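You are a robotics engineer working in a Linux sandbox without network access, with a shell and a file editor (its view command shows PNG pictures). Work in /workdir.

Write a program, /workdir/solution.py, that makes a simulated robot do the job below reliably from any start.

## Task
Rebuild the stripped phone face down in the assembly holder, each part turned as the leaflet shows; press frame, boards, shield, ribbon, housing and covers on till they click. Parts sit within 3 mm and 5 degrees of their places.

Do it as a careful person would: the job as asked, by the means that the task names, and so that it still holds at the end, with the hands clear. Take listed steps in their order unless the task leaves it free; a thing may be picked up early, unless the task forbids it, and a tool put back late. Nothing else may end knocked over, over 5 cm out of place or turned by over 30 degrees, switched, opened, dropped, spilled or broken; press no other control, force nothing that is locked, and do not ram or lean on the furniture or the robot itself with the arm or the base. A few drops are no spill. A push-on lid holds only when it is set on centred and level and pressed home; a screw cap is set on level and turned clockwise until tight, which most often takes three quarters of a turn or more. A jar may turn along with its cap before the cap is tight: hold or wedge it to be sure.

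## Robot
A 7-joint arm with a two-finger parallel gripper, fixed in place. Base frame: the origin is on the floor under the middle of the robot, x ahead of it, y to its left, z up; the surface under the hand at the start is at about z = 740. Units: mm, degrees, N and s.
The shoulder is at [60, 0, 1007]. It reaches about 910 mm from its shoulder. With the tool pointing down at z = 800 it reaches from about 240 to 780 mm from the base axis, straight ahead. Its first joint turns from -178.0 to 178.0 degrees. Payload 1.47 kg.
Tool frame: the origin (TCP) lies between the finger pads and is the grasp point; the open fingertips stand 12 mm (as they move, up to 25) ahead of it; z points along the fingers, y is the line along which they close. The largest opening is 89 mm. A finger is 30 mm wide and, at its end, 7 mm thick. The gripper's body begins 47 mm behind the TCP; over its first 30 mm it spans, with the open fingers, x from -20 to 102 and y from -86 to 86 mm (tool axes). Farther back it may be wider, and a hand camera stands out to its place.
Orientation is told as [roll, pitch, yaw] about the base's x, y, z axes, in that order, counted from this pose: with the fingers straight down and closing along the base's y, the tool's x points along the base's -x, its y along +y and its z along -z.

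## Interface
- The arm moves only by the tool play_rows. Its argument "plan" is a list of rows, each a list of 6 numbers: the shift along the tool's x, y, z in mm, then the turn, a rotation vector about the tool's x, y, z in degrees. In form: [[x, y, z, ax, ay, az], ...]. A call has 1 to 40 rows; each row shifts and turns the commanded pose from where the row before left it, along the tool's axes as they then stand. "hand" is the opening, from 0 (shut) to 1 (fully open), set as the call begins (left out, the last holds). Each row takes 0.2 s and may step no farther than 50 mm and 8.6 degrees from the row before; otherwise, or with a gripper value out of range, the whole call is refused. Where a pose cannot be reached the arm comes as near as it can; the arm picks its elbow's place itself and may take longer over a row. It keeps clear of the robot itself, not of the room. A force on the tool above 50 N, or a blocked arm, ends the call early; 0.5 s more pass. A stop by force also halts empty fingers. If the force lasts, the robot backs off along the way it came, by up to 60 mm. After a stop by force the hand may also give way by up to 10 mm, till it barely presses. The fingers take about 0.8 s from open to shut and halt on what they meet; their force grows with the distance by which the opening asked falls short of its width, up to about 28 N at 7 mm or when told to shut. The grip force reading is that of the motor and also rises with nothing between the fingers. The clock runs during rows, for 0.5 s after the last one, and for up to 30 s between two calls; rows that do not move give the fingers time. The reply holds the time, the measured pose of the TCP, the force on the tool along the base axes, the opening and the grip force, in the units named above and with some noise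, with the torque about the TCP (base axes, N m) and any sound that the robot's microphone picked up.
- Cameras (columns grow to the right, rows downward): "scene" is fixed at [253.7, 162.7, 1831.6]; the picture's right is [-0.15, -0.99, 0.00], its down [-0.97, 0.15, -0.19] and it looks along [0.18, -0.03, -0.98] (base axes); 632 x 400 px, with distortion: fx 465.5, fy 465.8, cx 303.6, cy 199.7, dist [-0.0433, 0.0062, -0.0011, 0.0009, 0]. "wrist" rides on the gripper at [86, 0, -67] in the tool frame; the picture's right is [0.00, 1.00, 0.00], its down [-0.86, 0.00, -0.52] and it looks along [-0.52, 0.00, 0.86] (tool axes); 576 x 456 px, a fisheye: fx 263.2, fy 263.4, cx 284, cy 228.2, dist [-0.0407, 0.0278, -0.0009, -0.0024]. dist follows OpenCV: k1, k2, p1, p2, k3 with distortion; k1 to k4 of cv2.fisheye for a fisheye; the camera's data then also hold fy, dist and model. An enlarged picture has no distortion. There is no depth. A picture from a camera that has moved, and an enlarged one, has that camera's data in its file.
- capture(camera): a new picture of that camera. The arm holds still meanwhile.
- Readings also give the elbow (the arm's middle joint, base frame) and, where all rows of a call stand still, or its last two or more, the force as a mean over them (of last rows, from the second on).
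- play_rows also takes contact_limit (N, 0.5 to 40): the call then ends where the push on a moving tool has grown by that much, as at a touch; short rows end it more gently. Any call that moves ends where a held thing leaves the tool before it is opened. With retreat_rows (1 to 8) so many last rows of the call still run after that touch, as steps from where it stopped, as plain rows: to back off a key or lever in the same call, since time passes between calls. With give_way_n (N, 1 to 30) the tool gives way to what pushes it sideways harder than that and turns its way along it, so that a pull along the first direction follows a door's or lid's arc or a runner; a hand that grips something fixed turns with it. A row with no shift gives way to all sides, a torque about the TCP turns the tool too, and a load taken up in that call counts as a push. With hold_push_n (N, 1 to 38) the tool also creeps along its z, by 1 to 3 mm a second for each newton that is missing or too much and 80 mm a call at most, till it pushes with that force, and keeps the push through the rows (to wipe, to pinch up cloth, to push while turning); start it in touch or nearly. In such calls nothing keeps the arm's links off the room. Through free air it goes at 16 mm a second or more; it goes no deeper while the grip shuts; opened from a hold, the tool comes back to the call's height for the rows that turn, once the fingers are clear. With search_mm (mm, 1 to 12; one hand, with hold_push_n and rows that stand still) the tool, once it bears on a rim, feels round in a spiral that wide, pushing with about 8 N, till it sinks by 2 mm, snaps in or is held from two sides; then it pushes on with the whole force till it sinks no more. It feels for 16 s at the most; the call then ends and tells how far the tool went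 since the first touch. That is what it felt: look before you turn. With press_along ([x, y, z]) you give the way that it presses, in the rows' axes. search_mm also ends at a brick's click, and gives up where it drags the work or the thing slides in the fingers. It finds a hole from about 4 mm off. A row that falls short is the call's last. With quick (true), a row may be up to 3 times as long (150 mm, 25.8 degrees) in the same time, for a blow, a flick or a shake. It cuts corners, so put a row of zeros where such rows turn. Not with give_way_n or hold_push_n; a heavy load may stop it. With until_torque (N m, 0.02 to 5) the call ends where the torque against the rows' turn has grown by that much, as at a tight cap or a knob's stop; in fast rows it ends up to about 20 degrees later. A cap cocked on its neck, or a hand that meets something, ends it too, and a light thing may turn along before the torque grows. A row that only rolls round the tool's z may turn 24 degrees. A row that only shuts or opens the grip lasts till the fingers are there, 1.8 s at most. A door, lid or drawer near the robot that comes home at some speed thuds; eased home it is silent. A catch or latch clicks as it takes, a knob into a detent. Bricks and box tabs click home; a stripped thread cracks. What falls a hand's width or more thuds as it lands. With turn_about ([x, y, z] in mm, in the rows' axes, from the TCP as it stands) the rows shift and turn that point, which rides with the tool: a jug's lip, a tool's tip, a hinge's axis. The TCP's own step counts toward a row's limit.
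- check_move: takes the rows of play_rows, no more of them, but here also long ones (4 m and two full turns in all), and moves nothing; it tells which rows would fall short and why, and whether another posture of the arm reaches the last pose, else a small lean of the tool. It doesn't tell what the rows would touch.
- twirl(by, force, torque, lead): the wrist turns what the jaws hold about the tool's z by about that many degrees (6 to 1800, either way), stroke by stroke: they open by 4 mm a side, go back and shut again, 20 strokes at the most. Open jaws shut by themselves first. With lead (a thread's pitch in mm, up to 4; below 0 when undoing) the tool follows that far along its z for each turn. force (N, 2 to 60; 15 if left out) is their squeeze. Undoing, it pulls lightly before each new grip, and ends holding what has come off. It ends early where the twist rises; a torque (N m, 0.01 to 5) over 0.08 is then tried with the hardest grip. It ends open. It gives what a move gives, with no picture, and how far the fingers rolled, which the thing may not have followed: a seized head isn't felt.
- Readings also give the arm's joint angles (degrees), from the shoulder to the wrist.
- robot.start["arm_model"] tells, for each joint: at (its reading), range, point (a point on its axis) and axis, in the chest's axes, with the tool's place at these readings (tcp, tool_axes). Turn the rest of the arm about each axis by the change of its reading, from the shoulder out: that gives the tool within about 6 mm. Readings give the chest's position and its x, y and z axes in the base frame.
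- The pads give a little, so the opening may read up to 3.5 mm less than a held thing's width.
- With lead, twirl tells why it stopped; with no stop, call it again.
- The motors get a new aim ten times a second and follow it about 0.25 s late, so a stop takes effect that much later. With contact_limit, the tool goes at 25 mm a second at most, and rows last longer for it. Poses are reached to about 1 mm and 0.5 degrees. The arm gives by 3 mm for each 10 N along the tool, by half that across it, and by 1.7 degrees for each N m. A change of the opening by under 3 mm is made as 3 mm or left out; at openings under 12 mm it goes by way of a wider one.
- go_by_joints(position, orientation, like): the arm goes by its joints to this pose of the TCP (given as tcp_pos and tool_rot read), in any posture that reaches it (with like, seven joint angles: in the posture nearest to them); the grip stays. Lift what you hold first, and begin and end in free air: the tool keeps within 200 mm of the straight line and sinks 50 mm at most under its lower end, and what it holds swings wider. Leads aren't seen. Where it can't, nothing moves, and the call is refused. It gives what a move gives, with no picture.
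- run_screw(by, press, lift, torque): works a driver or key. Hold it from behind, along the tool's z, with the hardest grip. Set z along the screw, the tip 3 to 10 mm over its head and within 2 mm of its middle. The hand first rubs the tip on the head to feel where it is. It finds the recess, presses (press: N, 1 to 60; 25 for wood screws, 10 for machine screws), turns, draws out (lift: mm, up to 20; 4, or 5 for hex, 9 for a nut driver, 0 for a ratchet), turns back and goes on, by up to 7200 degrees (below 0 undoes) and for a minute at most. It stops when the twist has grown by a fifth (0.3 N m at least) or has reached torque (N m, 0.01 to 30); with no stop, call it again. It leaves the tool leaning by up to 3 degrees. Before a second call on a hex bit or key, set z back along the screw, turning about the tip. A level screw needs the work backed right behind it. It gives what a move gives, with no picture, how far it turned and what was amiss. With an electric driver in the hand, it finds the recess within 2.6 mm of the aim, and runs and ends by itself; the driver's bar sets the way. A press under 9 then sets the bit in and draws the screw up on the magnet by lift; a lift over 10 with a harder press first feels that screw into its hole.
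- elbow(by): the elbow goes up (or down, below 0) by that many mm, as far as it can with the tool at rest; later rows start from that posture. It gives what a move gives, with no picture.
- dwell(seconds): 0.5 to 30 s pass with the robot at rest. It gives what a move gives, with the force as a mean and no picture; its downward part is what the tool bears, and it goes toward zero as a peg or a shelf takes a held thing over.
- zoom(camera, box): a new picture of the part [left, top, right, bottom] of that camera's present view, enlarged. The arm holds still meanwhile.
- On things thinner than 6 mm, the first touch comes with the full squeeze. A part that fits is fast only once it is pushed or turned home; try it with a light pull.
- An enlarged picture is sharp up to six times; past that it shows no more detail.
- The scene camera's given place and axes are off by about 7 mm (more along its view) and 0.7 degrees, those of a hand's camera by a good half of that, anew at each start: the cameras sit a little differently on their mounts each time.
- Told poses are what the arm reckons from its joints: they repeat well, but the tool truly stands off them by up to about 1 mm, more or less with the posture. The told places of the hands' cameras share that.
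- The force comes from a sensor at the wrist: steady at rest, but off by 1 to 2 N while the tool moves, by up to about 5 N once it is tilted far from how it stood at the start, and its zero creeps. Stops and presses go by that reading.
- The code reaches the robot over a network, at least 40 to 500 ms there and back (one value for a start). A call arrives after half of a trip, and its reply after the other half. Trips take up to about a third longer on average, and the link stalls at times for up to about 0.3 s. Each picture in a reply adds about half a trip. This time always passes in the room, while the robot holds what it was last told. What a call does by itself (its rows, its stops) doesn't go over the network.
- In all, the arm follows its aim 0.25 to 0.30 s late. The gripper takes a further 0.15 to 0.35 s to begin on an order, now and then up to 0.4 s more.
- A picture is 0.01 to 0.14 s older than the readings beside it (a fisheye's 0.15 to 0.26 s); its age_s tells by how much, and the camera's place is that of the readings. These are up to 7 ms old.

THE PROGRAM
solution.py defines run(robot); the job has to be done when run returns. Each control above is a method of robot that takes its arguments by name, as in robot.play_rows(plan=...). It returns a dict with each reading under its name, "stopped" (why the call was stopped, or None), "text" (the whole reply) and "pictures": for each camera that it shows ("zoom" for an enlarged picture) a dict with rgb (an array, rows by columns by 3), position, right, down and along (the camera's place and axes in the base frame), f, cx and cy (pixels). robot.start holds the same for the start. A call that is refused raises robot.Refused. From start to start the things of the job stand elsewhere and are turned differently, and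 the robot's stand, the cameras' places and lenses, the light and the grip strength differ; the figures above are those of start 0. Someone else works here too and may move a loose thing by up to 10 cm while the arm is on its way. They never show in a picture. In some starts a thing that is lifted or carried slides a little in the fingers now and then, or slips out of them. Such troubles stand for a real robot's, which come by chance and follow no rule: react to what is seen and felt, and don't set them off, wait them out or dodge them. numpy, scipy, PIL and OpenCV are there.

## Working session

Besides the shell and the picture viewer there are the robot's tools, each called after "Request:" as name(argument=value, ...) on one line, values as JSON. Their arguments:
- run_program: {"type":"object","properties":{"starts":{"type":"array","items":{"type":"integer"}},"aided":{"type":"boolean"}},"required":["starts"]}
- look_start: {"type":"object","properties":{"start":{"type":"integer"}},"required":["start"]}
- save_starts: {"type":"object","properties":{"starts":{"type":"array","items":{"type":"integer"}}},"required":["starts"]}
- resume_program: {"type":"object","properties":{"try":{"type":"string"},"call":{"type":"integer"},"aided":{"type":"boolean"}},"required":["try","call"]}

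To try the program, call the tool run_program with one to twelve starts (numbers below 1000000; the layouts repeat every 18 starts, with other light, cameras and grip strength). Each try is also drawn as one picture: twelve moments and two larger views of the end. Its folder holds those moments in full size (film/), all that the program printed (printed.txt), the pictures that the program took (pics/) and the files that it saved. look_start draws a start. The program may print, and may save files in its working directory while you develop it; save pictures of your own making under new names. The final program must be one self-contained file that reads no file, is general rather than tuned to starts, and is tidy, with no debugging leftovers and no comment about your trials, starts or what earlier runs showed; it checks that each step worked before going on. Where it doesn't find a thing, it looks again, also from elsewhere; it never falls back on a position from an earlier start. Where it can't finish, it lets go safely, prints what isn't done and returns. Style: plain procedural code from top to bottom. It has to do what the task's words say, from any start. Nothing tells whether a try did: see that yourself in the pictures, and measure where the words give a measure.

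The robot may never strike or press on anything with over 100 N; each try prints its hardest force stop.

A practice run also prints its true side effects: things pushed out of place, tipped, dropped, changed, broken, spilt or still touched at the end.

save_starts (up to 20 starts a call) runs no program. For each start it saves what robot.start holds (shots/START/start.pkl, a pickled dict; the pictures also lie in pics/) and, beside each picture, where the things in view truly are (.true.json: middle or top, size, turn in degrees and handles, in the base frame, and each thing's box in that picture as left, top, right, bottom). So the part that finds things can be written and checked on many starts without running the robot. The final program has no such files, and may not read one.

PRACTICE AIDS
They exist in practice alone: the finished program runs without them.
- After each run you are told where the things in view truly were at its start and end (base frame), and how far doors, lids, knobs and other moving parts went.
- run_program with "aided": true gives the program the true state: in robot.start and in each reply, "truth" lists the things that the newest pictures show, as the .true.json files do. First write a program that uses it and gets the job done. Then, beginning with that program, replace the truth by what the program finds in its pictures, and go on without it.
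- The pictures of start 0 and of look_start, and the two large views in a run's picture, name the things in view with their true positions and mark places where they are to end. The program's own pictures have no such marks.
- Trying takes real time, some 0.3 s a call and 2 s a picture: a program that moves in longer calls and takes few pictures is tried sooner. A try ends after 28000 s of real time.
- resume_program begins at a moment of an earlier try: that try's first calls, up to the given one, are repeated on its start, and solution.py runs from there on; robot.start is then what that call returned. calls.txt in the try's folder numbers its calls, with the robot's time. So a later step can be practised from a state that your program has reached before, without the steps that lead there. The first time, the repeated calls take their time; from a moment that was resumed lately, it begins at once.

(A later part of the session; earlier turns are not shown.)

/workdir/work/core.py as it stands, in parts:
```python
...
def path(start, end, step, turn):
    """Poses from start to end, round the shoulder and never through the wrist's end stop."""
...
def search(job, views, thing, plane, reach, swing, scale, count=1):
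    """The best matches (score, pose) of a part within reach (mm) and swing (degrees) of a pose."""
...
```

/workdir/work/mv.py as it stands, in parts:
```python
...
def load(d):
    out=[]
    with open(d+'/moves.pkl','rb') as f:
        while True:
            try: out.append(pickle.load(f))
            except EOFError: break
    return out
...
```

```bash
cd /workdir; for s in 0 1 5 12 13 16 17 9 10; do echo "== $s"; grep -E "FAIL|LANDED|LOST|FLIP|NOTE" runs/038_start$s/log.txt | sed -E 's/FAIL ([a-z ]+)(TRUE[^]]*\][^]]*\])?.*Trouble: /FAIL \2 /' | cut -c1-130; done
```

```text
== 0
  70   188 FLIP1 selfie camera (565.59 -37.40 748.70 | -0.34 | -0.0 -0.2) TRUE tilt 90 z [740.0, 748.0] yaw -0.1 at [114.  69.]
  86   245 LANDED selfie camera TRUE tilt 180 z [740.0, 745.0] yaw -0.1 at [93. 57.] #7
 431  1008 FLIP2 selfie camera (553.39 -15.72 745.21 | -88.99 | 0.0 -0.0) TRUE tilt 0 z [740.0, 745.0] yaw 0.9 at [92. 57.]
 448  1059 FLIP1 headphone jack (357.64 68.68 747.33 | -179.31 | 0.1 0.3) TRUE tilt 90 z [740.0, 747.0] yaw 0.9 at [   8. -139.]
 461  1100 LANDED headphone jack TRUE tilt 180 z [740.0, 745.0] yaw -0.1 at [   5. -139.] #53
 633  1548 FLIP2 headphone jack (361.25 70.47 745.33 | -90.00 | -0.1 0.0) TRUE tilt 0 z [740.0, 745.0] yaw -0.1 at [   6. -136.]
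== 1
  91   221 LANDED frame TRUE tilt 12 z [745.0, 764.0] yaw -2.0 at [-316.   95.] #12
 185   469 LANDED small board TRUE tilt 179 z [763.0, 768.0] yaw 0.0 at [ 13. -58.] #26
 347   857 FAIL TRUE tilt 179 z [763.0, 768.0] yaw 1.0 at [ 14. -57.] the small board couldn't be seated 
 386   928 LANDED large camera TRUE tilt 0 z [745.0, 751.0] yaw 6.9 at [-165.    9.] #50
 451  1053 LANDED selfie camera TRUE tilt 0 z [763.0, 768.0] yaw -0.2 at [-3. 48.] #61
 533  1247 FAIL TRUE tilt 19 z [761.0, 769.0] yaw 0.2 at [-4. 63.] the selfie camera couldn't be seated 
 571  1320 LANDED loudspeaker TRUE tilt 90 z [740.0, 751.0] yaw -50.8 at [ -54. -141.] #79
 625  1447 FAIL TRUE tilt 90 z [740.0, 751.0] yaw -50.8 at [ -54. -141.] the loudspeaker lies where it can't be gripped 
 666  1526 LANDED battery TRUE tilt 6 z [745.0, 756.0] yaw 4.0 at [ 75. -32.] #93
 781  1787 NOTE no click
 794  1814 LANDED ribbon TRUE tilt 20 z [742.0, 749.0] yaw 11.9 at [75. -0.] #109
 802  1830 FAIL TRUE tilt 20 z [742.0, 749.0] yaw 11.9 at [75. -0.] the ribbon lies where it can't be gripped 
 913  2124 FAIL TRUE tilt 1 z [764.0, 773.0] yaw 1.0 at [-1. -0.] the housing couldn't be seated 
== 5
  71   156 LANDED frame TRUE tilt 6 z [745.0, 765.0] yaw -4.9 at [-265.  -27.] #8
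 160   357 LANDED small board TRUE tilt 6 z [763.0, 771.0] yaw -4.0 at [ 27. -58.] #21
 224   481 LANDED large camera TRUE tilt 0 z [740.0, 746.0] yaw 23.9 at [-70.  37.] #33
 313   665 LANDED selfie camera TRUE tilt 0 z [750.0, 755.0] yaw -29.0 at [-52. -11.] #45
 401   837 LANDED loudspeaker TRUE tilt 0 z [745.0, 750.0] yaw -19.1 at [-135.  -66.] #57
 581  1212 LANDED battery TRUE tilt 2 z [743.0, 751.0] yaw -11.0 at [ 91. -42.] #86
 629  1315 LOST shield (513.04 350.65 810.42 | -45.20 | 0.1 0.1) 18.90
 629  1315 FAIL TRUE tilt 2 z [789.0, 792.0] yaw -0.0 at [-8. 13.] the arm was stopped while it carried the shield 
 860  1479 FAIL TRUE tilt 0 z [752.0, 754.0] yaw 9.0 at [160.  54.] the ribbon wasn't found 
1106  1731 FAIL TRUE tilt 0 z [749.0, 754.0] yaw 9.0 at [268.  30.] the housing wasn't found 
== 12
  49   109 LANDED screen TRUE tilt 8 z [739.0, 759.0] yaw 27.0 at [-194.   49.] #4
 117   272 LANDED large board TRUE tilt 1 z [763.0, 767.0] yaw -1.0 at [11. 27.] #16
 196   440 LANDED gold camera TRUE tilt 0 z [740.0, 746.0] yaw 1.2 at [-84.  63.] #29
 295   614 LANDED ear speaker TRUE tilt 0 z [750.0, 755.0] yaw 33.2 at [-55.  66.] #41
 531  1088 FAIL TRUE tilt 151 z [761.0, 770.0] yaw -0.7 at [17. 65.] the ear speaker wasn't found 
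 588  1217 LANDED vibration motor TRUE tilt 92 z [738.0, 751.0] yaw 0.4 at [-74. -29.] #61
 659  1329 FAIL TRUE tilt 92 z [738.0, 751.0] yaw 0.4 at [-74. -29.] the vibration motor lies where it can't be gripped 
 703  1414 LANDED headphone jack TRUE tilt 0 z [745.0, 750.0] yaw -66.6 at [-98. -15.] #74
 787  1576 LANDED shield TRUE tilt 0 z [750.0, 753.0] yaw -14.6 at [-44.   2.] #85
 884  1785 LANDED housing TRUE tilt 6 z [740.0, 759.0] yaw -17.9 at [237. -56.] #101
 975  1989 LANDED lens cover TRUE tilt 0 z [750.0, 753.0] yaw 6.0 at [-55.   8.] #114
== 13
 102   207 LANDED frame TRUE tilt 8 z [745.0, 759.0] yaw -3.8 at [-243.   23.] #8
 194   457 LOST frame (366.49 502.81 809.12 | -51.97 | 11.7 4.0) 53.60
 194   457 FAIL TRUE tilt 6 z [745.0, 763.0] yaw -21.8 at [-215.   20.] the frame couldn't be seated 
== 16
 102   231 LOST selfie camera (368.78 25.66 805.76 | -89.50 | 0.0 0.2) 0.00
 227   539 LANDED screen TRUE tilt 21 z [739.0, 770.0] yaw -15.2 at [-170.   -1.] #19
 353  1127 LANDED large board TRUE tilt 13 z [740.0, 753.0] yaw -26.3 at [77. 56.] #38
 447  1359 LANDED gold camera TRUE tilt 90 z [740.0, 751.0] yaw -8.3 at [-81.  72.] #51
 676  1922 FAIL TRUE tilt 90 z [740.0, 751.0] yaw -0.3 at [ -42. -137.] the gold camera wasn't found 
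 721  2036 LANDED ear speaker TRUE tilt 36 z [761.0, 772.0] yaw -37.3 at [-22.  44.] #91
 781  2191 FAIL TRUE tilt 36 z [761.0, 772.0] yaw -37.3 at [-22.  44.] the ear speaker lies where it can't be gripped 
 871  2408 FAIL TRUE tilt 180 z [745.0, 750.0] yaw -0.4 at [-124.  -25.] the vibration motor lies where it can't be gripped 
1077  2959 LANDED headphone jack TRUE tilt 37 z [761.0, 774.0] yaw -11.4 at [-25. -54.] #133
1347  3680 FAIL TRUE tilt 37 z [761.0, 774.0] yaw -11.4 at [-25. -54.] the headphone jack wasn't found 
1387  3776 LANDED shield TRUE tilt 180 z [745.0, 748.0] yaw 79.7 at [-93. -38.] #190
1641  4506 FAIL TRUE tilt 180 z [740.0, 743.0] yaw 89.7 at [ 143. -180.] the shield lies where it can't be gripped 
1683  4616 LANDED housing TRUE tilt 6 z [745.0, 761.0] yaw -18.4 at [151.  -3.] #236
1789  4922 FAIL TRUE tilt 2 z [764.0, 773.0] yaw -0.1 at [ 1. -1.] the housing couldn't be seated 
== 17
  65   169 LANDED frame TRUE tilt 7 z [740.0, 764.0] yaw -15.1 at [-266.   29.] #8
 145   376 LANDED small board TRUE tilt 22 z [740.0, 756.0] yaw -7.0 at [ 67. -48.] #22
 233   569 LANDED large camera TRUE tilt 180 z [740.0, 746.0] yaw -0.0 at [-63.  47.] #35
 401   971 LANDED selfie camera TRUE tilt 90 z [765.0, 773.0] yaw 16.0 at [ 22. -55.] #57
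 439  1048 FAIL TRUE tilt 90 z [765.0, 773.0] yaw 16.0 at [ 22. -55.] the selfie camera lies where it can't be gripped 
 478  1130 LANDED loudspeaker TRUE tilt 0 z [745.0, 750.0] yaw -2.1 at [-122.  -73.] #67
 561  1318 LANDED battery TRUE tilt 6 z [745.0, 757.0] yaw -8.2 at [ 71. -68.] #79
 628  1474 LANDED ribbon TRUE tilt 24 z [740.0, 746.0] yaw -7.0 at [ 81. -10.] #91
 784  1994 FAIL TRUE tilt 2 z [764.0, 774.0] yaw -0.1 at [1. 1.] the housing couldn't be seated 
== 9
  99   202 LANDED frame TRUE tilt 8 z [740.0, 766.0] yaw -8.1 at [-213.   29.] #8
 227   472 LANDED small board TRUE tilt 26 z [740.0, 758.0] yaw -2.9 at [ 63. -46.] #22
 381   756 FAIL TRUE tilt 26 z [740.0, 758.0] yaw -2.9 at [ 63. -46.] the small board wasn't found 
 642  1128 FAIL TRUE tilt 0 z [753.0, 759.0] yaw 1.1 at [-123.   20.] the gold camera wasn't found 
 655  1154 LANDED large camera TRUE tilt 180 z [740.0, 746.0] yaw 10.1 at [-94.  40.] #49
 877  1637 LANDED selfie camera TRUE tilt 0 z [765.0, 770.0] yaw 0.1 at [-2. 49.] #73
 980  1868 LANDED loudspeaker TRUE tilt 0 z [750.0, 755.0] yaw 0.7 at [-39. -76.] #88
1105  2150 LANDED battery TRUE tilt 16 z [740.0, 760.0] yaw -4.0 at [ 79. -41.] #106
1196  2359 LANDED ribbon TRUE tilt 11 z [742.0, 756.0] yaw -13.0 at [ 68. -12.] #120
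1313  2647 LANDED back plate TRUE tilt 0 z [745.0, 746.0] yaw 4.9 at [231.  72.] #136
== 10
  73   136 LANDED screen TRUE tilt 10 z [742.0, 772.0] yaw -16.8 at [-118.   32.] #4
 145   302 LANDED large board TRUE tilt 6 z [740.0, 747.0] yaw -14.6 at [99. 13.] #16
 411   994 FAIL TRUE tilt 180 z [740.0, 746.0] yaw 0.5 at [-71.  44.] the gold camera lies where it can't be gripped 
 449  1068 LANDED ear speaker TRUE tilt 90 z [766.0, 774.0] yaw 9.4 at [ 6. 35.] #57
 691  1578 FAIL TRUE tilt 90 z [766.0, 774.0] yaw 9.4 at [ 6. 35.] the ear speaker wasn't found 
 727  1645 LANDED vibration motor TRUE tilt 0 z [740.0, 745.0] yaw 0.4 at [-71. -60.] #87
 790  1820 FAIL TRUE tilt 0 z [740.0, 745.0] yaw 0.4 at [-71. -60.] the vibration motor couldn't be seated 
 831  1892 LANDED headphone jack TRUE tilt 41 z [740.0, 748.0] yaw -72.6 at [ -74. -148.] #103
1103  2489 LANDED shield TRUE tilt 0 z [740.0, 743.0] yaw -11.8 at [-66. -45.] #142
1166  2680 FAIL TRUE tilt 0 z [740.0, 743.0] yaw -11.8 at [-66. -45.] the shield couldn't be seated 
1178  2707 LOST ribbon (407.76 335.52 808.66 | -52.80 | 0.2 -0.4) 0.00
1226  2827 FAIL TRUE tilt 165 z [740.0, 749.0] yaw -39.8 at [124. -40.] the ribbon lies where it can't be gripped 
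1240  2886 LANDED housing TRUE tilt 5 z [740.0, 756.0] yaw 2.2 at [168.  29.] #161
1337  3148 FAIL TRUE tilt 3 z [764.0, 777.0] yaw 0.2 at [0. 0.] the housing couldn't be seated 
```

```bash
cd /workdir; cat work/mv.py; python3 - <<'E'
import pickle,sys,numpy as np
sys.path.insert(0,'work')
import core as c
def moves(d):
    f=open(d+'/moves.pkl','rb');out=[]
    while True:
        try: out.append(pickle.load(f))
        except EOFError: return out
M=moves('runs/038_start5')
print(M[5][4].keys())
for n,name,k,aim,r in M:
    if 444<n<572 and name!='zoom':
        ja=r.get('joint angles')
        print(n,name,len(k.get('plan',[])),np.round(r['tcp_pos']),np.round(r['tool_rot']),np.round(ja).astype(int), (r['stopped'] or '')[:20])
E
```

```text
import pickle,sys,numpy as np
def load(d):
    out=[]
    with open(d+'/moves.pkl','rb') as f:
        while True:
            try: out.append(pickle.load(f))
            except EOFError: break
    return out
if __name__=='__main__':
    a,b=int(sys.argv[2]),int(sys.argv[3])
    for c,n,k,aim,r in load(sys.argv[1]):
        if a<=c<=b:
            kk={x:y for x,y in k.items() if x!='plan'}
            print(c,n,len(k.get('plan',[])),kk,r['t'],r['tcp_pos'],r['tool_rot'],r['ft_force'],r['opening'],r['finger_force'],r['stopped'])
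dict_keys(['stopped', 'text', 't', 'tcp_pos', 'tool_rot', 'ft_force', 'mean force', 'wrist_torque', 'opening', 'finger_force', 'joint angles', 'elbow', "joints allow a turn about the tool's z of", 'chest position', 'chest axes'])
445 play_rows 16 [372. 371. 823.] [  0.   0. -66.] [-12  34  67 122 -41  52 -35] 
447 play_rows 16 [380. 369. 808.] [   0.   -0. -136.] [  0  27  52 122 -31  45  27] 
449 play_rows 11 [233. 428. 822.] [   0.   -0. -116.] [  7  24  62 128 -30  45  26] 
451 play_rows 17 [596. 365. 823.] [   0.   -0. -136.] [  8  52  40  76 -34  65   7] 
453 play_rows 16 [601. 370. 808.] [  0.  -0. -66.] [  4  58  50  74 -44  68 -58] 
455 play_rows 15 [539. 423. 823.] [   0.   -0. -128.] [ 13  50  42  80 -35  64   8] 
457 play_rows 16 [546. 425. 808.] [  0.  -0. -59.] [  8  58  53  77 -47  68 -56] 
459 play_rows 16 [372. 371. 946.] [  -0.    0. -130.] [-16  10  69 116 -11  61   8] 
461 play_rows 13 [381. 364. 821.] [ -0.   0. -86.] [ -9  30  61 122 -35  48 -20] 
463 play_rows 18 [382. 364. 806.] [  -0.   -0. -156.] [  3  25  46 123 -26  43  43] 
465 play_rows 20 [ -56.  465. 1069.] [  0.  13. -76.] [ 50 -16  48 115  15  64 -11] 
470 play_rows 14 [ 210.  456. 1070.] [   0.   13. -108.] [ 33 -13  35 115   9  63  -7] 
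475 play_rows 14 [ 429.  308. 1070.] [  -0.   13. -140.] [ 17 -11  21 115   5  62  -4] 
480 play_rows 14 [ 536.   67. 1069.] [   0.   13. -172.] [  2 -10   6 115   1  62  -1] 
485 play_rows 14 [ 500. -196. 1070.] [  0.  13. 156.] [-14 -10 -10 115  -2  62   1] 
490 play_rows 23 [380. 367. 821.] [  0.   0. -91.] [ 26  17  24 124 -10  41 -33] 
492 play_rows 18 [383. 367. 806.] [   0.    0. -161.] [ 36  18  13 124  -6  39  34] 
494 play_rows 15 [596. 367. 821.] [  -0.   -0. -136.] [ 25  45  13  77 -10  59  -4] 
496 play_rows 18 [599. 369. 806.] [  0.  -0. -66.] [ 17  49  25  76 -22  60 -68] 
498 play_rows 20 [575. 210. 821.] [   0.    0. -148.] [ 12  27  11 107  -6  47  -6] 
500 play_rows 18 [573. 210. 806.] [ -0.  -0. 143.] [ 24  28  -2 108   1  44  59] 
502 play_rows 21 [542. 420. 820.] [   0.   -0. -129.] [ 29  43  17  81 -14  58  -2] 
504 play_rows 18 [544. 423. 805.] [  0.   0. -59.] [ 21  48  29  80 -25  59 -66] 
506 play_rows 27 [640. 232. 822.] [ -0.   0. 164.] [21 39  2 86 -1 55 38] 
508 play_rows 18 [643. 229. 807.] [   0.    0. -127.] [ 11  41  14  86 -12  54 -25] 
510 play_rows 17 [385. 365. 822.] [   0.    0. -141.] [ 29  16  20 123  -8  41  15] 
512 play_rows 18 [382. 366. 807.] [  0.   0. -71.] [ 17  20  32 124 -16  40 -49] 
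514 play_rows 9 [384. 370. 781.] [  0.   0. -71.] [ 19  24  30 123 -20  37 -47] 
516 play_rows 34 [386. 365. 781.] [  0.   0. 109.] [ 45  21   4 124  -2  36 121] 
518 play_rows 23 [382. 364. 821.] [   0.    0. -144.] [ 30  16  19 124  -8  41  18] 
520 play_rows 18 [381. 364. 806.] [  0.  -0. -74.] [ 20  19  29 124 -15  40 -47] 
522 play_rows 9 [381. 368. 780.] [ -0.   0. -70.] [ 21  23  28 124 -18  37 -49] 
524 play_rows 34 [383. 362. 781.] [  0.  -0. 110.] [ 46  20   3 125  -1  35 119] 
526 play_rows 9 [387. 353. 800.] [  0.  -0. 110.] [ 45  17   2 126  -1  38 118] 
527 play_rows 13 [387. 353. 771.] [ -0.   0. 110.] [ 45  21   2 126  -2  33 118] 
528 play_rows 5 [386. 353. 771.] [ -0.   0. 110.] [ 45  21   2 126  -2  33 118] 
529 play_rows 2 [387. 354. 779.] [ -0.   0. 110.] [ 45  20   2 126  -2  34 118] 
530 play_rows 26 [423. 248. 796.] [   0.   -0. -135.] [ 22  12  13 135  -5  34  -7] 
531 play_rows 18 [404. 228. 775.] [   0.   55. -135.] [-39  66  57 165   2 -66 -67] 
532 play_rows 14 [405. 227. 768.] [   0.   55. -135.] [-38  67  55 164   0 -67 -68] stopped in row 9: th
533 play_rows 5 [405. 227. 768.] [   0.   55. -135.] [-38  67  55 164   0 -67 -68] 
534 play_rows 6 [404. 228. 786.] [   0.   55. -135.] [-40  63  59 166   3 -65 -66] 
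535 play_rows 25 [414. 238. 821.] [  0.   0. 155.] [-15  60  78 108 116 -72 -70] 
537 play_rows 18 [417. 230. 806.] [   0.    0. -136.] [ -17   68   82  110  109  -76 -135] 
539 play_rows 13 [414. 238. 946.] [   0.    0. -146.] [ -16   52   87   97  128  -83 -136] 
541 play_rows 10 [412. 233. 820.] [   0.    0. -151.] [ -14   56   76  108  120  -68 -126] 
543 play_rows 18 [414. 234. 806.] [  0.   0. 139.] [ -7  47  61 106 131 -59 -64] 
545 play_rows 9 [416. 228. 799.] [  0.   0. 136.] [ -8  47  60 107 131 -57 -62] 
546 play_rows 15 [416. 228. 765.] [  0.   0. 136.] [ -6  49  57 108 128 -54 -59] 
547 play_rows 5 [416. 228. 765.] [  0.   0. 136.] [ -6  49  57 108 128 -54 -59] 
549 play_rows 2 [415. 228. 774.] [  0.   0. 136.] [ -6  49  58 108 129 -54 -60] 
550 play_rows 21 [459. 290. 811.] [   0.    0. -135.] [  -1   67   73   86  115  -76 -146] 
553 play_rows 3 [469. 300. 795.] [  -0.   -0. -135.] [   2   70   72   80  114  -77 -148] 
554 play_rows 5 [469. 300. 796.] [  -0.   -0. -135.] [   2   70   72   80  114  -77 -148] 
555 play_rows 5 [469. 300. 796.] [  -0.   -0. -135.] [   2   70   72   81  114  -77 -148] 
556 play_rows 5 [469. 300. 796.] [  -0.   -0. -135.] [   2   70   72   80  114  -77 -148] 
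557 play_rows 2 [469. 300. 793.] [  -0.   -0. -135.] [   2   70   72   80  113  -76 -148] 
558 play_rows 5 [469. 300. 793.] [  -0.   -0. -135.] [   2   70   72   80  113  -76 -148] 
559 play_rows 6 [469. 300. 811.] [  -0.   -0. -135.] [   2   69   73   80  114  -78 -149] 
560 play_rows 16 [464. 294. 832.] [ -0.   0. 155.] [  3  59  64  81 126 -72 -83] 
562 play_rows 16 [464. 295. 818.] [  -0.   -0. -135.] [   0   68   74   82  115  -78 -148] 
564 play_rows 15 [569. 179. 823.] [ -0.   0. 162.] [  -6   68   65   63  121  -79 -112] 
566 play_rows 18 [570. 179. 808.] [  -0.    0. -129.] [ -10   87   94   66   91  -95 -175] 
568 play_rows 9 [570. 179. 808.] [  -0.    0. -129.] [ -10   87   94   66   91  -95 -175] 
569 play_rows 13 [570. 180. 779.] [  -0.    0. -128.] [ -10   92   96   66   86  -95 -176] 
570 play_rows 5 [570. 180. 779.] [  -0.    0. -128.] [ -10   92   96   66   86  -95 -176] 
571 play_rows 5 [572. 178. 774.] [   0.    0. -129.] [ -10   92   96   66   86  -94 -176] 
```

```bash
cd /workdir; awk '$1>=452 && $1<=533' runs/038_start1/log.txt | grep -v -E "spot|base|settle|inspect|sight" | cut -c1-170 | head -50; python3 work/mv.py runs/038_start1 474 478; cat work/sv.py
```

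```text
 455  1062 grip (11.17 -0.00 0.01 | -90.00 | 12.0 0.0) True 25.85
 458  1072 gripped 8.00 27.80 [0.2, 0.4, 0.4]
 459  1072 held selfie camera 1.00 1.00 (0.29 -10.53 -21.84 | 89.98 | 0.3 11.4) #63
 462  1076 held selfie camera 1.00 1.00 (0.32 -10.29 -21.56 | 89.94 | 0.4 11.4) #64
 467  1082 down False (-0.17 0.03 7.68 | 0.31 | 0.4 -0.8) [0.0, 0.2, 0.1]
 473  1093 placed selfie camera 2 (-0.56 -0.01 0.09 | -0.15 | 0.1 21.4) 0 TRUE tilt 20 z [761.0, 769.0] yaw -0.1 at [-4. 62.]
 473  1093 coax [-0.01 -4.48] (0.00 0.00 0.00 | 0.00 | 0.0 0.0) 0.00
 475  1100 touched 1.40
 476  1102 dragged -0.10 [-0.3, 0.7, 2.2]
 481  1113 placed selfie camera 3 (-0.50 0.01 0.12 | -0.20 | 0.3 21.4) 0 TRUE tilt 19 z [761.0, 769.0] yaw -0.1 at [-4. 63.]
 481  1113 coax [-0.08 -4.42] (0.00 -0.00 0.00 | -0.00 | 0.0 0.0) 0.00
 483  1120 touched 1.04
 484  1122 dragged -0.36 [-0.3, 1.2, 2.6]
 489  1133 placed selfie camera 4 (-0.50 -0.00 0.11 | -0.10 | 0.1 21.7) 0 TRUE tilt 19 z [761.0, 769.0] yaw -0.0 at [-4. 63.]
 489  1133 coax [-0.01 -4.45] (0.00 -6.00 0.00 | 0.00 | 0.0 0.0) 0.30
 491  1141 touched 1.25
 492  1144 dragged -0.35 [-0.5, 0.6, 2.1]
 497  1154 placed selfie camera 5 (-0.44 0.02 0.12 | -0.17 | -0.2 21.6) 0 TRUE tilt 19 z [761.0, 769.0] yaw 0.1 at [-4. 63.]
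 497  1154 coax [-0.02 -4.39] (0.00 -6.00 0.00 | -0.00 | 0.0 0.0) 0.30
 499  1161 touched 1.21
 500  1163 dragged -0.19 [-0.2, 0.5, 2.0]
 505  1174 placed selfie camera 6 (-0.45 0.02 0.13 | -0.13 | 0.1 21.1) 0 TRUE tilt 19 z [761.0, 769.0] yaw 0.1 at [-4. 63.]
 505  1174 coax [-0.05 -4.35] (0.00 -2.00 0.00 | -0.00 | 0.0 0.0) 0.10
 507  1181 touched 1.23
 508  1183 dragged -0.17 [-0.4, 1.0, 2.3]
 513  1194 placed selfie camera 7 (-0.41 0.04 0.15 | -0.33 | 0.0 20.9) 0 TRUE tilt 19 z [761.0, 769.0] yaw 0.1 at [-4. 63.]
 513  1194 coax [-0.08 -4.29] (0.00 -6.00 0.00 | 0.00 | 0.0 0.0) 0.30
 515  1201 touched 1.02
 516  1203 dragged 0.12 [0.7, 0.6, 1.9]
 521  1214 placed selfie camera 8 (-0.42 0.03 0.15 | 0.14 | -0.3 19.0) 0 TRUE tilt 19 z [761.0, 769.0] yaw 0.1 at [-4. 63.]
 521  1214 coax [ 0.02 -4.15] (0.00 0.00 0.00 | 0.00 | 0.0 0.0) 0.00
 523  1222 touched 1.05
 524  1224 dragged -0.05 [0.0, 0.5, 2.4]
 529  1235 placed selfie camera 9 (-0.37 0.06 0.19 | -0.30 | -0.5 20.7) 0 TRUE tilt 19 z [761.0, 769.0] yaw 0.2 at [-4. 63.]
 529  1235 coax [ 0.   -4.24] (0.00 -0.00 0.00 | 0.00 | 0.0 0.0) 0.00
 531  1242 touched 1.26
 532  1244 dragged 0.06 [0.1, 0.7, 2.3]
 533  1247 FAIL selfie camera TRUE tilt 19 z [761.0, 769.0] yaw 0.2 at [-4. 63.]  (most recent call last):   File "solution.py", line 1622, in _run     install(job, stage
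474 play_rows 7 {'hand': 0.0} 1097.5 [509.1, -23.5, 799.5] [0.1, 0.1, -180.0] [0.0, 0.4, 0.2] 0.0 19.2 None
475 play_rows 13 {'contact_limit': 2.0} 1099.8 [509.7, -22.8, 793.0] [0.1, 0.1, -180.0] [0.1, 0.7, 1.0] 0.0 18.4 stopped in row 8: the force on the tool changed by as much as was asked; the commanded pose now lies on the row's line, as far along as the tool got
476 play_rows 8 {'hold_push_n': 3.0} 1102.0 [509.4, -27.1, 791.5] [0.1, 0.0, 180.0] [-0.3, 0.7, 2.2] 0.0 19.1 None
477 play_rows 12 {} 1105.0 [509.4, -27.0, 820.8] [0.1, 0.1, -180.0] [-0.2, 0.4, 0.0] 0.0 18.4 None
478 play_rows 16 {'hand': 1.0} 1108.8 [509.9, -23.6, 832.8] [-0.1, -0.3, 110.2] [0.0, 0.5, 0.0] 88.9 0.0 None
"""usage: sv.py RUN n1 n2 ... : overlays of logged views"""
import sys;sys.path.insert(0,'/workdir/work')
from dbg import *
run=sys.argv[1];ims=[];size=420
for a in sys.argv[2:]:
    if a.startswith('s='): size=int(a[2:]);continue
    raw=a.endswith('r');a=a.rstrip('r')
    d=pickle.load(open(glob.glob(f'/workdir/runs/{run}/v{int(a):03d}.pkl')[0],'rb'));job=SimpleNamespace(mount=d['mount'])
    for v in d['views']:
        ims.append(label(overlay(job,SimpleNamespace(**v),BY[d['thing']].outlines,None if raw else d['frame'],size,crop=False),f"#{a} {d['what']} {d['thing']}"))
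sheet(ims,min(len(ims),max(1,1300//size)))
```

```bash
cd /workdir; grep -h -B1 -A4 "coax" runs/03[3-5]*/log.txt runs/038*/log.txt | grep -E "placed|dragged" | cut -c1-120 | awk '{$1="";$2="";print}' | head -90
```

```text
  placed small board 2 (-0.05 0.18 1.43 | -0.43 | 0.3 0.1) 0 TRUE tilt 0 z [763.0, 768.0] yaw -0.7
  dragged 1.18 [1.8, -1.7, 2.0]
  placed gold camera 1 (-0.22 1.76 1.12 | 0.22 | 14.6 0.2) 0 TRUE tilt 15 z [761.0, 770.0] yaw 0.2
  dragged -1.64 [0.9, 0.2, 2.1]
  placed vibration motor 1 (-0.46 -0.02 0.80 | 0.04 | -1.8 20.4) 0 TRUE tilt 23 z [761.0, 769.0] yaw 0.2
  dragged -1.31 [1.0, 1.3, 3.1]
  placed vibration motor 1 (-0.90 0.56 1.53 | -0.31 | -0.1 -0.1) 0 TRUE tilt 21 z [761.0, 769.0] yaw 0.1
  dragged -2.29 [-0.3, 1.6, 3.9]
  placed loudspeaker 1 (-1.19 0.31 1.05 | -0.15 | -0.3 7.5) 0 TRUE tilt 8 z [761.0, 769.0] yaw 0.0
  dragged 1.25 [-1.2, 9.5, 2.6]
  placed loudspeaker 2 (-1.50 0.07 0.68 | 3.06 | -0.0 0.4) 0 TRUE tilt 8 z [761.0, 769.0] yaw 0.1
  dragged 2.14 [0.1, 5.0, 3.8]
  placed loudspeaker 3 (-0.92 0.08 0.66 | 0.03 | -0.5 7.4) 0 TRUE tilt 8 z [761.0, 769.0] yaw 0.1
  dragged 1.73 [-1.6, 10.2, 2.5]
  placed ear speaker 1 (-1.25 -0.18 0.74 | 0.54 | -1.0 7.8) 0 TRUE tilt 8 z [761.0, 768.0] yaw -0.0
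  dragged 4.05 [0.0, -0.3, 0.3]
  placed ear speaker 2 (-1.23 -0.18 0.78 | 0.43 | -1.0 7.9) 0 TRUE tilt 8 z [761.0, 768.0] yaw 0.1
  dragged 4.03 [0.2, -1.0, 0.4]
  placed ear speaker 3 (-1.36 -0.03 1.22 | 0.25 | -0.6 8.2) 0 TRUE tilt 8 z [761.0, 768.0] yaw -0.0
  dragged 2.99 [0.3, -1.1, 0.4]
  placed vibration motor 1 (0.00 0.43 1.96 | 0.08 | 5.4 -8.4) 0 TRUE tilt 28 z [761.0, 770.0] yaw 0.0
  dragged -2.69 [0.8, -1.4, 2.9]
  placed vibration motor 1 (-0.39 0.06 0.90 | -0.57 | 2.2 22.7) 0 TRUE tilt 22 z [761.0, 769.0] yaw -0.1
  dragged -1.79 [0.8, 2.2, 3.1]
  placed selfie camera 2 (-0.56 -0.01 0.09 | -0.15 | 0.1 21.4) 0 TRUE tilt 20 z [761.0, 769.0] yaw -0.1 at [-4.
  dragged -0.10 [-0.3, 0.7, 2.2]
  placed selfie camera 3 (-0.50 0.01 0.12 | -0.20 | 0.3 21.4) 0 TRUE tilt 19 z [761.0, 769.0] yaw -0.1 at [-4.
  dragged -0.36 [-0.3, 1.2, 2.6]
  placed selfie camera 4 (-0.50 -0.00 0.11 | -0.10 | 0.1 21.7) 0 TRUE tilt 19 z [761.0, 769.0] yaw -0.0 at [-4.
  dragged -0.35 [-0.5, 0.6, 2.1]
  placed selfie camera 5 (-0.44 0.02 0.12 | -0.17 | -0.2 21.6) 0 TRUE tilt 19 z [761.0, 769.0] yaw 0.1 at [-4.
  dragged -0.19 [-0.2, 0.5, 2.0]
  placed selfie camera 6 (-0.45 0.02 0.13 | -0.13 | 0.1 21.1) 0 TRUE tilt 19 z [761.0, 769.0] yaw 0.1 at [-4. 6
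  dragged -0.17 [-0.4, 1.0, 2.3]
  placed selfie camera 7 (-0.41 0.04 0.15 | -0.33 | 0.0 20.9) 0 TRUE tilt 19 z [761.0, 769.0] yaw 0.1 at [-4. 6
  dragged 0.12 [0.7, 0.6, 1.9]
  placed selfie camera 8 (-0.42 0.03 0.15 | 0.14 | -0.3 19.0) 0 TRUE tilt 19 z [761.0, 769.0] yaw 0.1 at [-4. 6
  dragged -0.05 [0.0, 0.5, 2.4]
  placed selfie camera 9 (-0.37 0.06 0.19 | -0.30 | -0.5 20.7) 0 TRUE tilt 19 z [761.0, 769.0] yaw 0.2 at [-4.
  dragged 0.06 [0.1, 0.7, 2.3]
  placed shield 2 (-0.49 -1.56 -1.22 | -1.59 | -0.0 -0.1) -1 TRUE tilt 0 z [763.0, 766.0] yaw -2.0 at [ 4. 37.]
  dragged -0.18 [-1.0, 0.6, 3.0]
  placed housing 1 (-0.19 -0.39 1.81 | 0.06 | -1.0 -0.9) -1 TRUE tilt 1 z [764.0, 773.0] yaw -0.0 at [-1. -0.]
  dragged -5.17 [-2.4, 0.6, 4.9]
  placed housing 2 (-0.05 0.15 1.84 | 0.17 | -0.9 -0.9) -1 TRUE tilt 1 z [764.0, 773.0] yaw 0.0 at [-1. -0.]
  dragged -5.16 [-4.2, 0.0, 8.1]
  placed housing 3 (0.07 0.10 1.82 | 0.32 | -0.9 -0.9) -1 TRUE tilt 1 z [764.0, 773.0] yaw -0.0 at [-1. -0.]
  dragged -4.80 [-2.2, 0.2, 4.0]
  placed housing 5 (-0.23 -0.19 1.83 | 0.11 | -0.9 -0.9) -1 TRUE tilt 1 z [764.0, 773.0] yaw -0.0 at [-1. -0.]
  dragged -5.04 [-1.8, 0.9, 3.8]
  placed housing 6 (0.01 -0.08 1.84 | 0.27 | -0.9 -0.8) -1 TRUE tilt 1 z [764.0, 773.0] yaw -0.0 at [-1. -0.]
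  dragged -5.15 [-2.1, 1.0, 4.1]
  placed housing 7 (0.00 -0.07 1.87 | 0.36 | -1.0 -0.8) -1 TRUE tilt 1 z [764.0, 773.0] yaw -0.0 at [-1. -0.]
  dragged -5.26 [-1.3, 2.0, 3.5]
  placed housing 8 (0.16 -0.05 1.83 | 0.45 | -1.0 -0.8) -1 TRUE tilt 1 z [764.0, 773.0] yaw -0.0 at [-1. -0.]
  dragged -5.12 [-1.5, 0.6, 3.7]
  placed housing 9 (0.10 -0.09 1.86 | 0.45 | -0.9 -0.8) -1 TRUE tilt 1 z [764.0, 773.0] yaw -0.0 at [-1. -0.]
  dragged -5.05 [-2.2, 0.3, 3.9]
  placed headphone jack 2 (-0.46 -1.56 1.37 | -9.46 | -14.4 -0.4) 0 TRUE tilt 14 z [761.0, 770.0] yaw -9.6 at [
  dragged -0.45 [-0.3, 3.2, 2.7]
  placed headphone jack 3 (-0.27 -0.88 1.06 | -4.27 | -9.9 -3.1) 0 TRUE tilt 9 z [761.0, 769.0] yaw -4.8 at [ -
  dragged -1.49 [-0.3, 3.0, 2.1]
  placed housing 2 (-0.43 0.71 3.75 | 1.56 | 3.1 -0.0) -1 TRUE tilt 3 z [764.0, 777.0] yaw 2.2 at [0. 0.]
  placed housing 3 (-0.47 0.70 3.83 | 1.55 | 3.1 0.0) -1 TRUE tilt 3 z [764.0, 777.0] yaw 2.2 at [0. 0.]
  placed housing 5 (-0.00 0.15 3.91 | 0.40 | 3.1 0.0) -1 TRUE tilt 3 z [764.0, 777.0] yaw 0.2 at [0. 0.]
  placed housing 6 (0.08 0.22 3.84 | 0.40 | 3.1 -0.0) -1 TRUE tilt 3 z [764.0, 777.0] yaw 0.2 at [0. 0.]
  placed housing 7 (0.09 0.27 3.83 | 0.39 | 3.1 -0.1) -1 TRUE tilt 3 z [764.0, 777.0] yaw 0.2 at [0. 0.]
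  placed housing 8 (0.06 0.25 3.87 | 0.40 | 3.1 -0.0) -1 TRUE tilt 3 z [764.0, 777.0] yaw 0.2 at [0. 0.]
  placed housing 9 (0.02 0.21 4.00 | 0.38 | 3.1 -0.0) -1 TRUE tilt 3 z [764.0, 777.0] yaw 0.2 at [0. 0.]
  placed housing 2 (0.16 -0.35 2.36 | 0.00 | -1.3 1.2) -1 TRUE tilt 2 z [764.0, 774.0] yaw -0.1 at [ 1. -1.]
  dragged -5.69 [-1.7, 0.1, 2.9]
  placed housing 3 (0.06 0.29 2.31 | 0.09 | -1.3 1.2) -1 TRUE tilt 2 z [764.0, 774.0] yaw -0.1 at [ 1. -1.]
  dragged -5.61 [-2.1, 1.3, 4.7]
  placed housing 5 (0.23 0.20 2.15 | 0.00 | -1.2 1.1) -1 TRUE tilt 2 z [764.0, 774.0] yaw -0.2 at [ 1. -1.]
  dragged -5.52 [-2.1, 1.3, 5.1]
  placed housing 6 (0.33 0.24 2.13 | 0.10 | -1.1 1.1) -1 TRUE tilt 2 z [764.0, 773.0] yaw -0.1 at [ 1. -1.]
  dragged -5.47 [-3.1, 0.2, 5.1]
  placed housing 7 (0.39 0.22 1.96 | 0.13 | -1.1 1.0) -1 TRUE tilt 2 z [764.0, 773.0] yaw -0.1 at [ 1. -1.]
  dragged -5.18 [-3.0, 0.4, 5.0]
  placed housing 8 (0.35 0.16 2.04 | 0.16 | -1.1 1.0) -1 TRUE tilt 2 z [764.0, 773.0] yaw -0.1 at [ 1. -1.]
  dragged -5.38 [-3.2, 0.0, 4.8]
  placed housing 9 (0.25 0.21 2.00 | 0.18 | -1.1 1.0) -1 TRUE tilt 2 z [764.0, 773.0] yaw -0.1 at [ 1. -1.]
  dragged -5.23 [-1.1, 0.9, 4.2]
  placed housing 1 (-0.11 -0.57 2.43 | -0.02 | -2.0 0.0) -1 TRUE tilt 2 z [764.0, 774.0] yaw -0.1 at [ 1. -0.]
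  dragged -6.26 [-2.0, -0.2, 3.7]
  placed housing 2 (0.01 0.26 2.43 | 0.00 | -2.0 0.0) -1 TRUE tilt 2 z [764.0, 774.0] yaw -0.1 at [1. 1.]
  dragged -6.00 [-4.5, -0.7, 6.4]
  placed housing 3 (-0.03 0.20 2.54 | -0.00 | -2.0 -0.0) -1 TRUE tilt 2 z [764.0, 774.0] yaw -0.1 at [1. 1.]
  dragged -6.25 [-2.7, -1.3, 3.7]
  placed housing 5 (-0.21 0.03 2.50 | -0.04 | -2.0 0.1) -1 TRUE tilt 2 z [764.0, 774.0] yaw -0.1 at [1. 1.]
```

```bash
cd /workdir; python3 - <<'E'
import glob,re,collections,numpy as np
D=collections.defaultdict(list)
for d in sorted(glob.glob('runs/03[45]_*')):
    name=None;last=None;g=None
    for l in open(d+'/log.txt'):
        m=re.search(r' held ([a-z ]+) \d',l)
        if m:name=m.group(1)
        m=re.search(r' grip \((\S+) (\S+) (\S+) \| (\S+) \| (\S+)',l)
        if m:g=list(map(float,m.groups()))
        m=re.search(r' down (\w+) \((\S+) (\S+) (\S+) \|',l)
        if m:last=(name,m.group(1),*map(float,m.groups()[1:]),g)
        m=re.search(r' placed ([a-z ]+) (\d) \((\S+) (\S+) (\S+) \| (\S+) \| (\S+) (\S+)\).*tilt (\d+)',l)
        if m and last and last[0]==m.group(1):
            D[last[0]].append((last[4],last[2],last[3],int(m.group(9)),float(m.group(3)),float(m.group(4)),last[5]));last=None
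for k,v in D.items():
    print(k,len(v),'drop',np.round(sorted(x[0] for x in v),1)[[0,len(v)//2,-1]],'tilts',[(x[3],x[0],x[1],x[2]) for x in v if x[3]>2], collections.Counter((round(x[6][3]),round(x[6][4])) for x in v))
E
```

```text
screen 13 drop [ 0.3  0.8 11.6] tilts [] Counter({(0, 0): 13})
frame 13 drop [2.4 3.8 9.3] tilts [] Counter({(0, 0): 13})
large board 13 drop [6.2 6.7 7.1] tilts [] Counter({(0, 0): 11, (90, 0): 2})
small board 13 drop [6.2 6.7 7.4] tilts [] Counter({(0, 0): 13})
gold camera 13 drop [ 3.9  5.2 11.6] tilts [(15, 11.63, -0.17, 0.0)] Counter({(0, 0): 12, (90, 0): 1})
large camera 13 drop [4.8 5.5 6. ] tilts [] Counter({(0, 0): 13})
ear speaker 13 drop [3.6 6.3 7. ] tilts [(8, 6.58, 0.32, -0.26)] Counter({(0, 0): 13})
selfie camera 13 drop [3.9 5.3 6.6] tilts [(19, 6.41, 0.03, -0.1)] Counter({(0, 0): 13})
vibration motor 13 drop [4.4 4.9 5.1] tilts [(23, 4.86, -0.01, -0.08), (21, 4.47, 0.02, 0.0), (28, 5.11, 0.05, -0.15), (22, 5.11, -0.11, -0.05), (23, 4.97, -0.01, 0.2)] Counter({(0, 0): 13})
loudspeaker 12 drop [ 4.1  4.7 11.8] tilts [(8, 4.45, 0.17, -0.23)] Counter({(0, 0): 12})
headphone jack 12 drop [6.9 7.6 8.2] tilts [] Counter({(0, 0): 12})
battery 12 drop [ 1.6  5.1 12.9] tilts [] Counter({(0, 0): 12})
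shield 12 drop [4.3 4.9 5.2] tilts [] Counter({(0, 0): 12})
ribbon 12 drop [5.5 6.1 6.8] tilts [] Counter({(0, 0): 12})
housing 12 drop [2.  3.6 4.6] tilts [] Counter({(0, 0): 12})
back plate 11 drop [6.1 6.6 7.7] tilts [] Counter({(0, 0): 11})
lens cover 9 drop [4.  4.7 5.5] tilts [] Counter({(0, 0): 9})
```

```bash
cd /workdir; grep -h -E "SLID|LOST" runs/0[23]*/log.txt 2>/dev/null | cut -c1-110 | head -50; cat work/slips.py | head -30; ls runs | sed 's/_start.*//' | uniq -c | tr '\n' ' '
```

```text
 506   909 LOST back plate (604.64 225.57 807.07 | -42.20 | -0.1 -0.3) (657.78 143.12 754.93 | -41.67 | 0.1 -0
 477   865 LOST ribbon (419.56 335.41 807.29 | -44.50 | 0.2 -0.1) (538.92 290.90 754.79 | -41.09 | -0.0 0.6) (
  74   183 LOST frame (438.38 404.22 798.60 | -45.00 | 0.0 -0.2) (197.15 680.26 757.67 | -45.98 | 0.0 0.2) (43
 325   702 LOST loudspeaker (330.88 400.22 807.70 | -48.60 | -0.1 -0.2) (227.77 441.80 758.41 | -56.22 | -0.0 
 119   304 SLID frame (0.57 -0.01 -3.03 | 0.33 | -0.6 1.7)
 341   734 SLID vibration motor (-0.00 -0.61 -0.58 | 0.00 | -0.1 -0.3)
 548  1127 SLID back plate (-0.19 0.01 0.52 | -0.23 | -0.5 0.2)
 313   629 SLID loudspeaker (-0.00 0.02 -2.13 | 0.06 | -0.1 -0.0)
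  49   126 LOST selfie camera (357.71 -25.87 807.22 | -85.30 | -0.2 -0.1) 0.00
 391   814 SLID ear speaker (-0.00 0.03 -1.22 | 0.00 | 0.2 -0.2)
 810  1649 SLID back plate (-0.19 -0.01 0.53 | -0.21 | -0.5 0.1)
 386   789 SLID battery (0.02 -0.16 -4.10 | -0.03 | 2.5 0.3)
 841  2049 SLID ear speaker (0.03 0.30 0.90 | -0.00 | -8.8 -0.3)
 334   685 SLID vibration motor (-0.03 -0.55 -0.53 | -0.00 | -0.4 0.1)
 500  1016 SLID housing (0.17 0.00 -0.75 | 0.22 | 1.0 -0.3)
 363   720 SLID battery (0.03 -0.11 -4.07 | -0.11 | 3.6 0.4)
 510  1012 LOST back plate (548.19 -155.10 807.63 | -89.80 | 0.0 -0.1) 54.00
 434   926 SLID ribbon (0.03 -0.15 0.91 | -0.05 | -1.6 -0.4)
 166   368 SLID gold camera (-0.02 0.02 -1.40 | -0.04 | 0.4 0.1)
 225   491 SLID ear speaker (-0.00 0.03 -1.80 | 0.02 | 0.3 0.2)
 460   953 SLID ribbon (-0.01 -0.04 0.89 | 0.03 | -1.4 0.4)
  85   189 SLID screen (-0.11 -0.01 0.51 | -0.21 | -0.5 0.3)
 399   771 SLID battery (0.02 -0.12 -3.15 | -0.02 | 1.7 0.0)
  69   171 SLID frame (0.04 0.07 -0.61 | 0.05 | 0.0 0.6)
  48   108 SLID screen (0.30 0.01 -1.30 | 0.90 | -2.7 -1.5)
 271   553 SLID selfie camera (0.01 0.15 -1.13 | 0.05 | -0.4 -0.0)
  93   234 SLID frame (0.10 -0.03 -1.02 | -0.05 | -0.3 1.9)
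 472  1066 SLID housing (0.19 -0.02 -0.71 | 0.20 | 0.9 0.0)
 509  1156 SLID back plate (-0.11 0.03 -0.59 | -0.19 | 0.7 0.4)
 636  1470 SLID headphone jack (0.05 0.02 -1.33 | -0.01 | 0.0 0.8)
1026  2326 SLID headphone jack (3.23 0.02 -1.04 | 0.36 | -0.3 0.2)
1178  2707 LOST ribbon (407.76 335.52 808.66 | -52.80 | 0.2 -0.4) 0.00
 194   457 LOST frame (366.49 502.81 809.12 | -51.97 | 11.7 4.0) 53.60
 102   231 LOST selfie camera (368.78 25.66 805.76 | -89.50 | 0.0 0.2) 0.00
 172   379 SLID small board (0.09 -0.78 -1.30 | -0.70 | -1.3 0.9)
 629  1315 LOST shield (513.04 350.65 810.42 | -45.20 | 0.1 0.1) 18.90
  70   156 LOST large camera (479.85 321.62 808.36 | -6.40 | 0.0 0.0) 2.00
 105   259 LOST ear speaker (421.15 382.82 808.16 | -84.90 | -0.1 0.2) 4.40
  72   141 SLID screen (0.19 0.00 0.53 | 0.23 | -0.5 -0.1)
1212  2394 SLID ribbon (0.19 1.33 5.11 | -0.06 | 0.5 -0.2)
import pickle,glob,numpy as np,sys,os
np.set_printoptions(precision=0,suppress=True,linewidth=200)
for d in sorted(glob.glob('/workdir/runs/0*')):
    if not os.path.exists(d+'/moves.pkl'): continue
    if len(sys.argv)>1 and d.split('/')[-1]<sys.argv[1]: continue
    M=[];f=open(d+'/moves.pkl','rb')
    while True:
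        try: M.append(pickle.load(f))
        except EOFError: break
    for i,(n,name,k,aim,out) in enumerate(M):
        if 'left the tool' in (out.get('stopped') or ''):
            j=i-1
            while j>0 and M[j][4]['finger_force']>15: j-=1
            g=M[j+1][4]
            print(d.split('/')[-1],n,'w',g['opening'],'rel',np.array(out['tcp_pos'])-g['tcp_pos'],'z',out['tcp_pos'][2],'dt %.1f'%(out['t']-g['t']),'call dt %.1f'%(out['t']-M[i-1][4]['t']),out['stopped'][:18],len(k['plan']),out.get('heard'),out['opening'])
      1 002       1 003       1 004       1 005       2 006       1 007       1 008       6 009       1 010       1 011       1 012       1 013       1 014       1 015       1 016       1 017       1 018       1 019       1 020       1 021       1 022       1 023       2 024      12 025       1 026       3 027       4 028       4 029       1 030       3 031       1 032       1 033       2 034      12 035       1 036      10 037      10 038 
```

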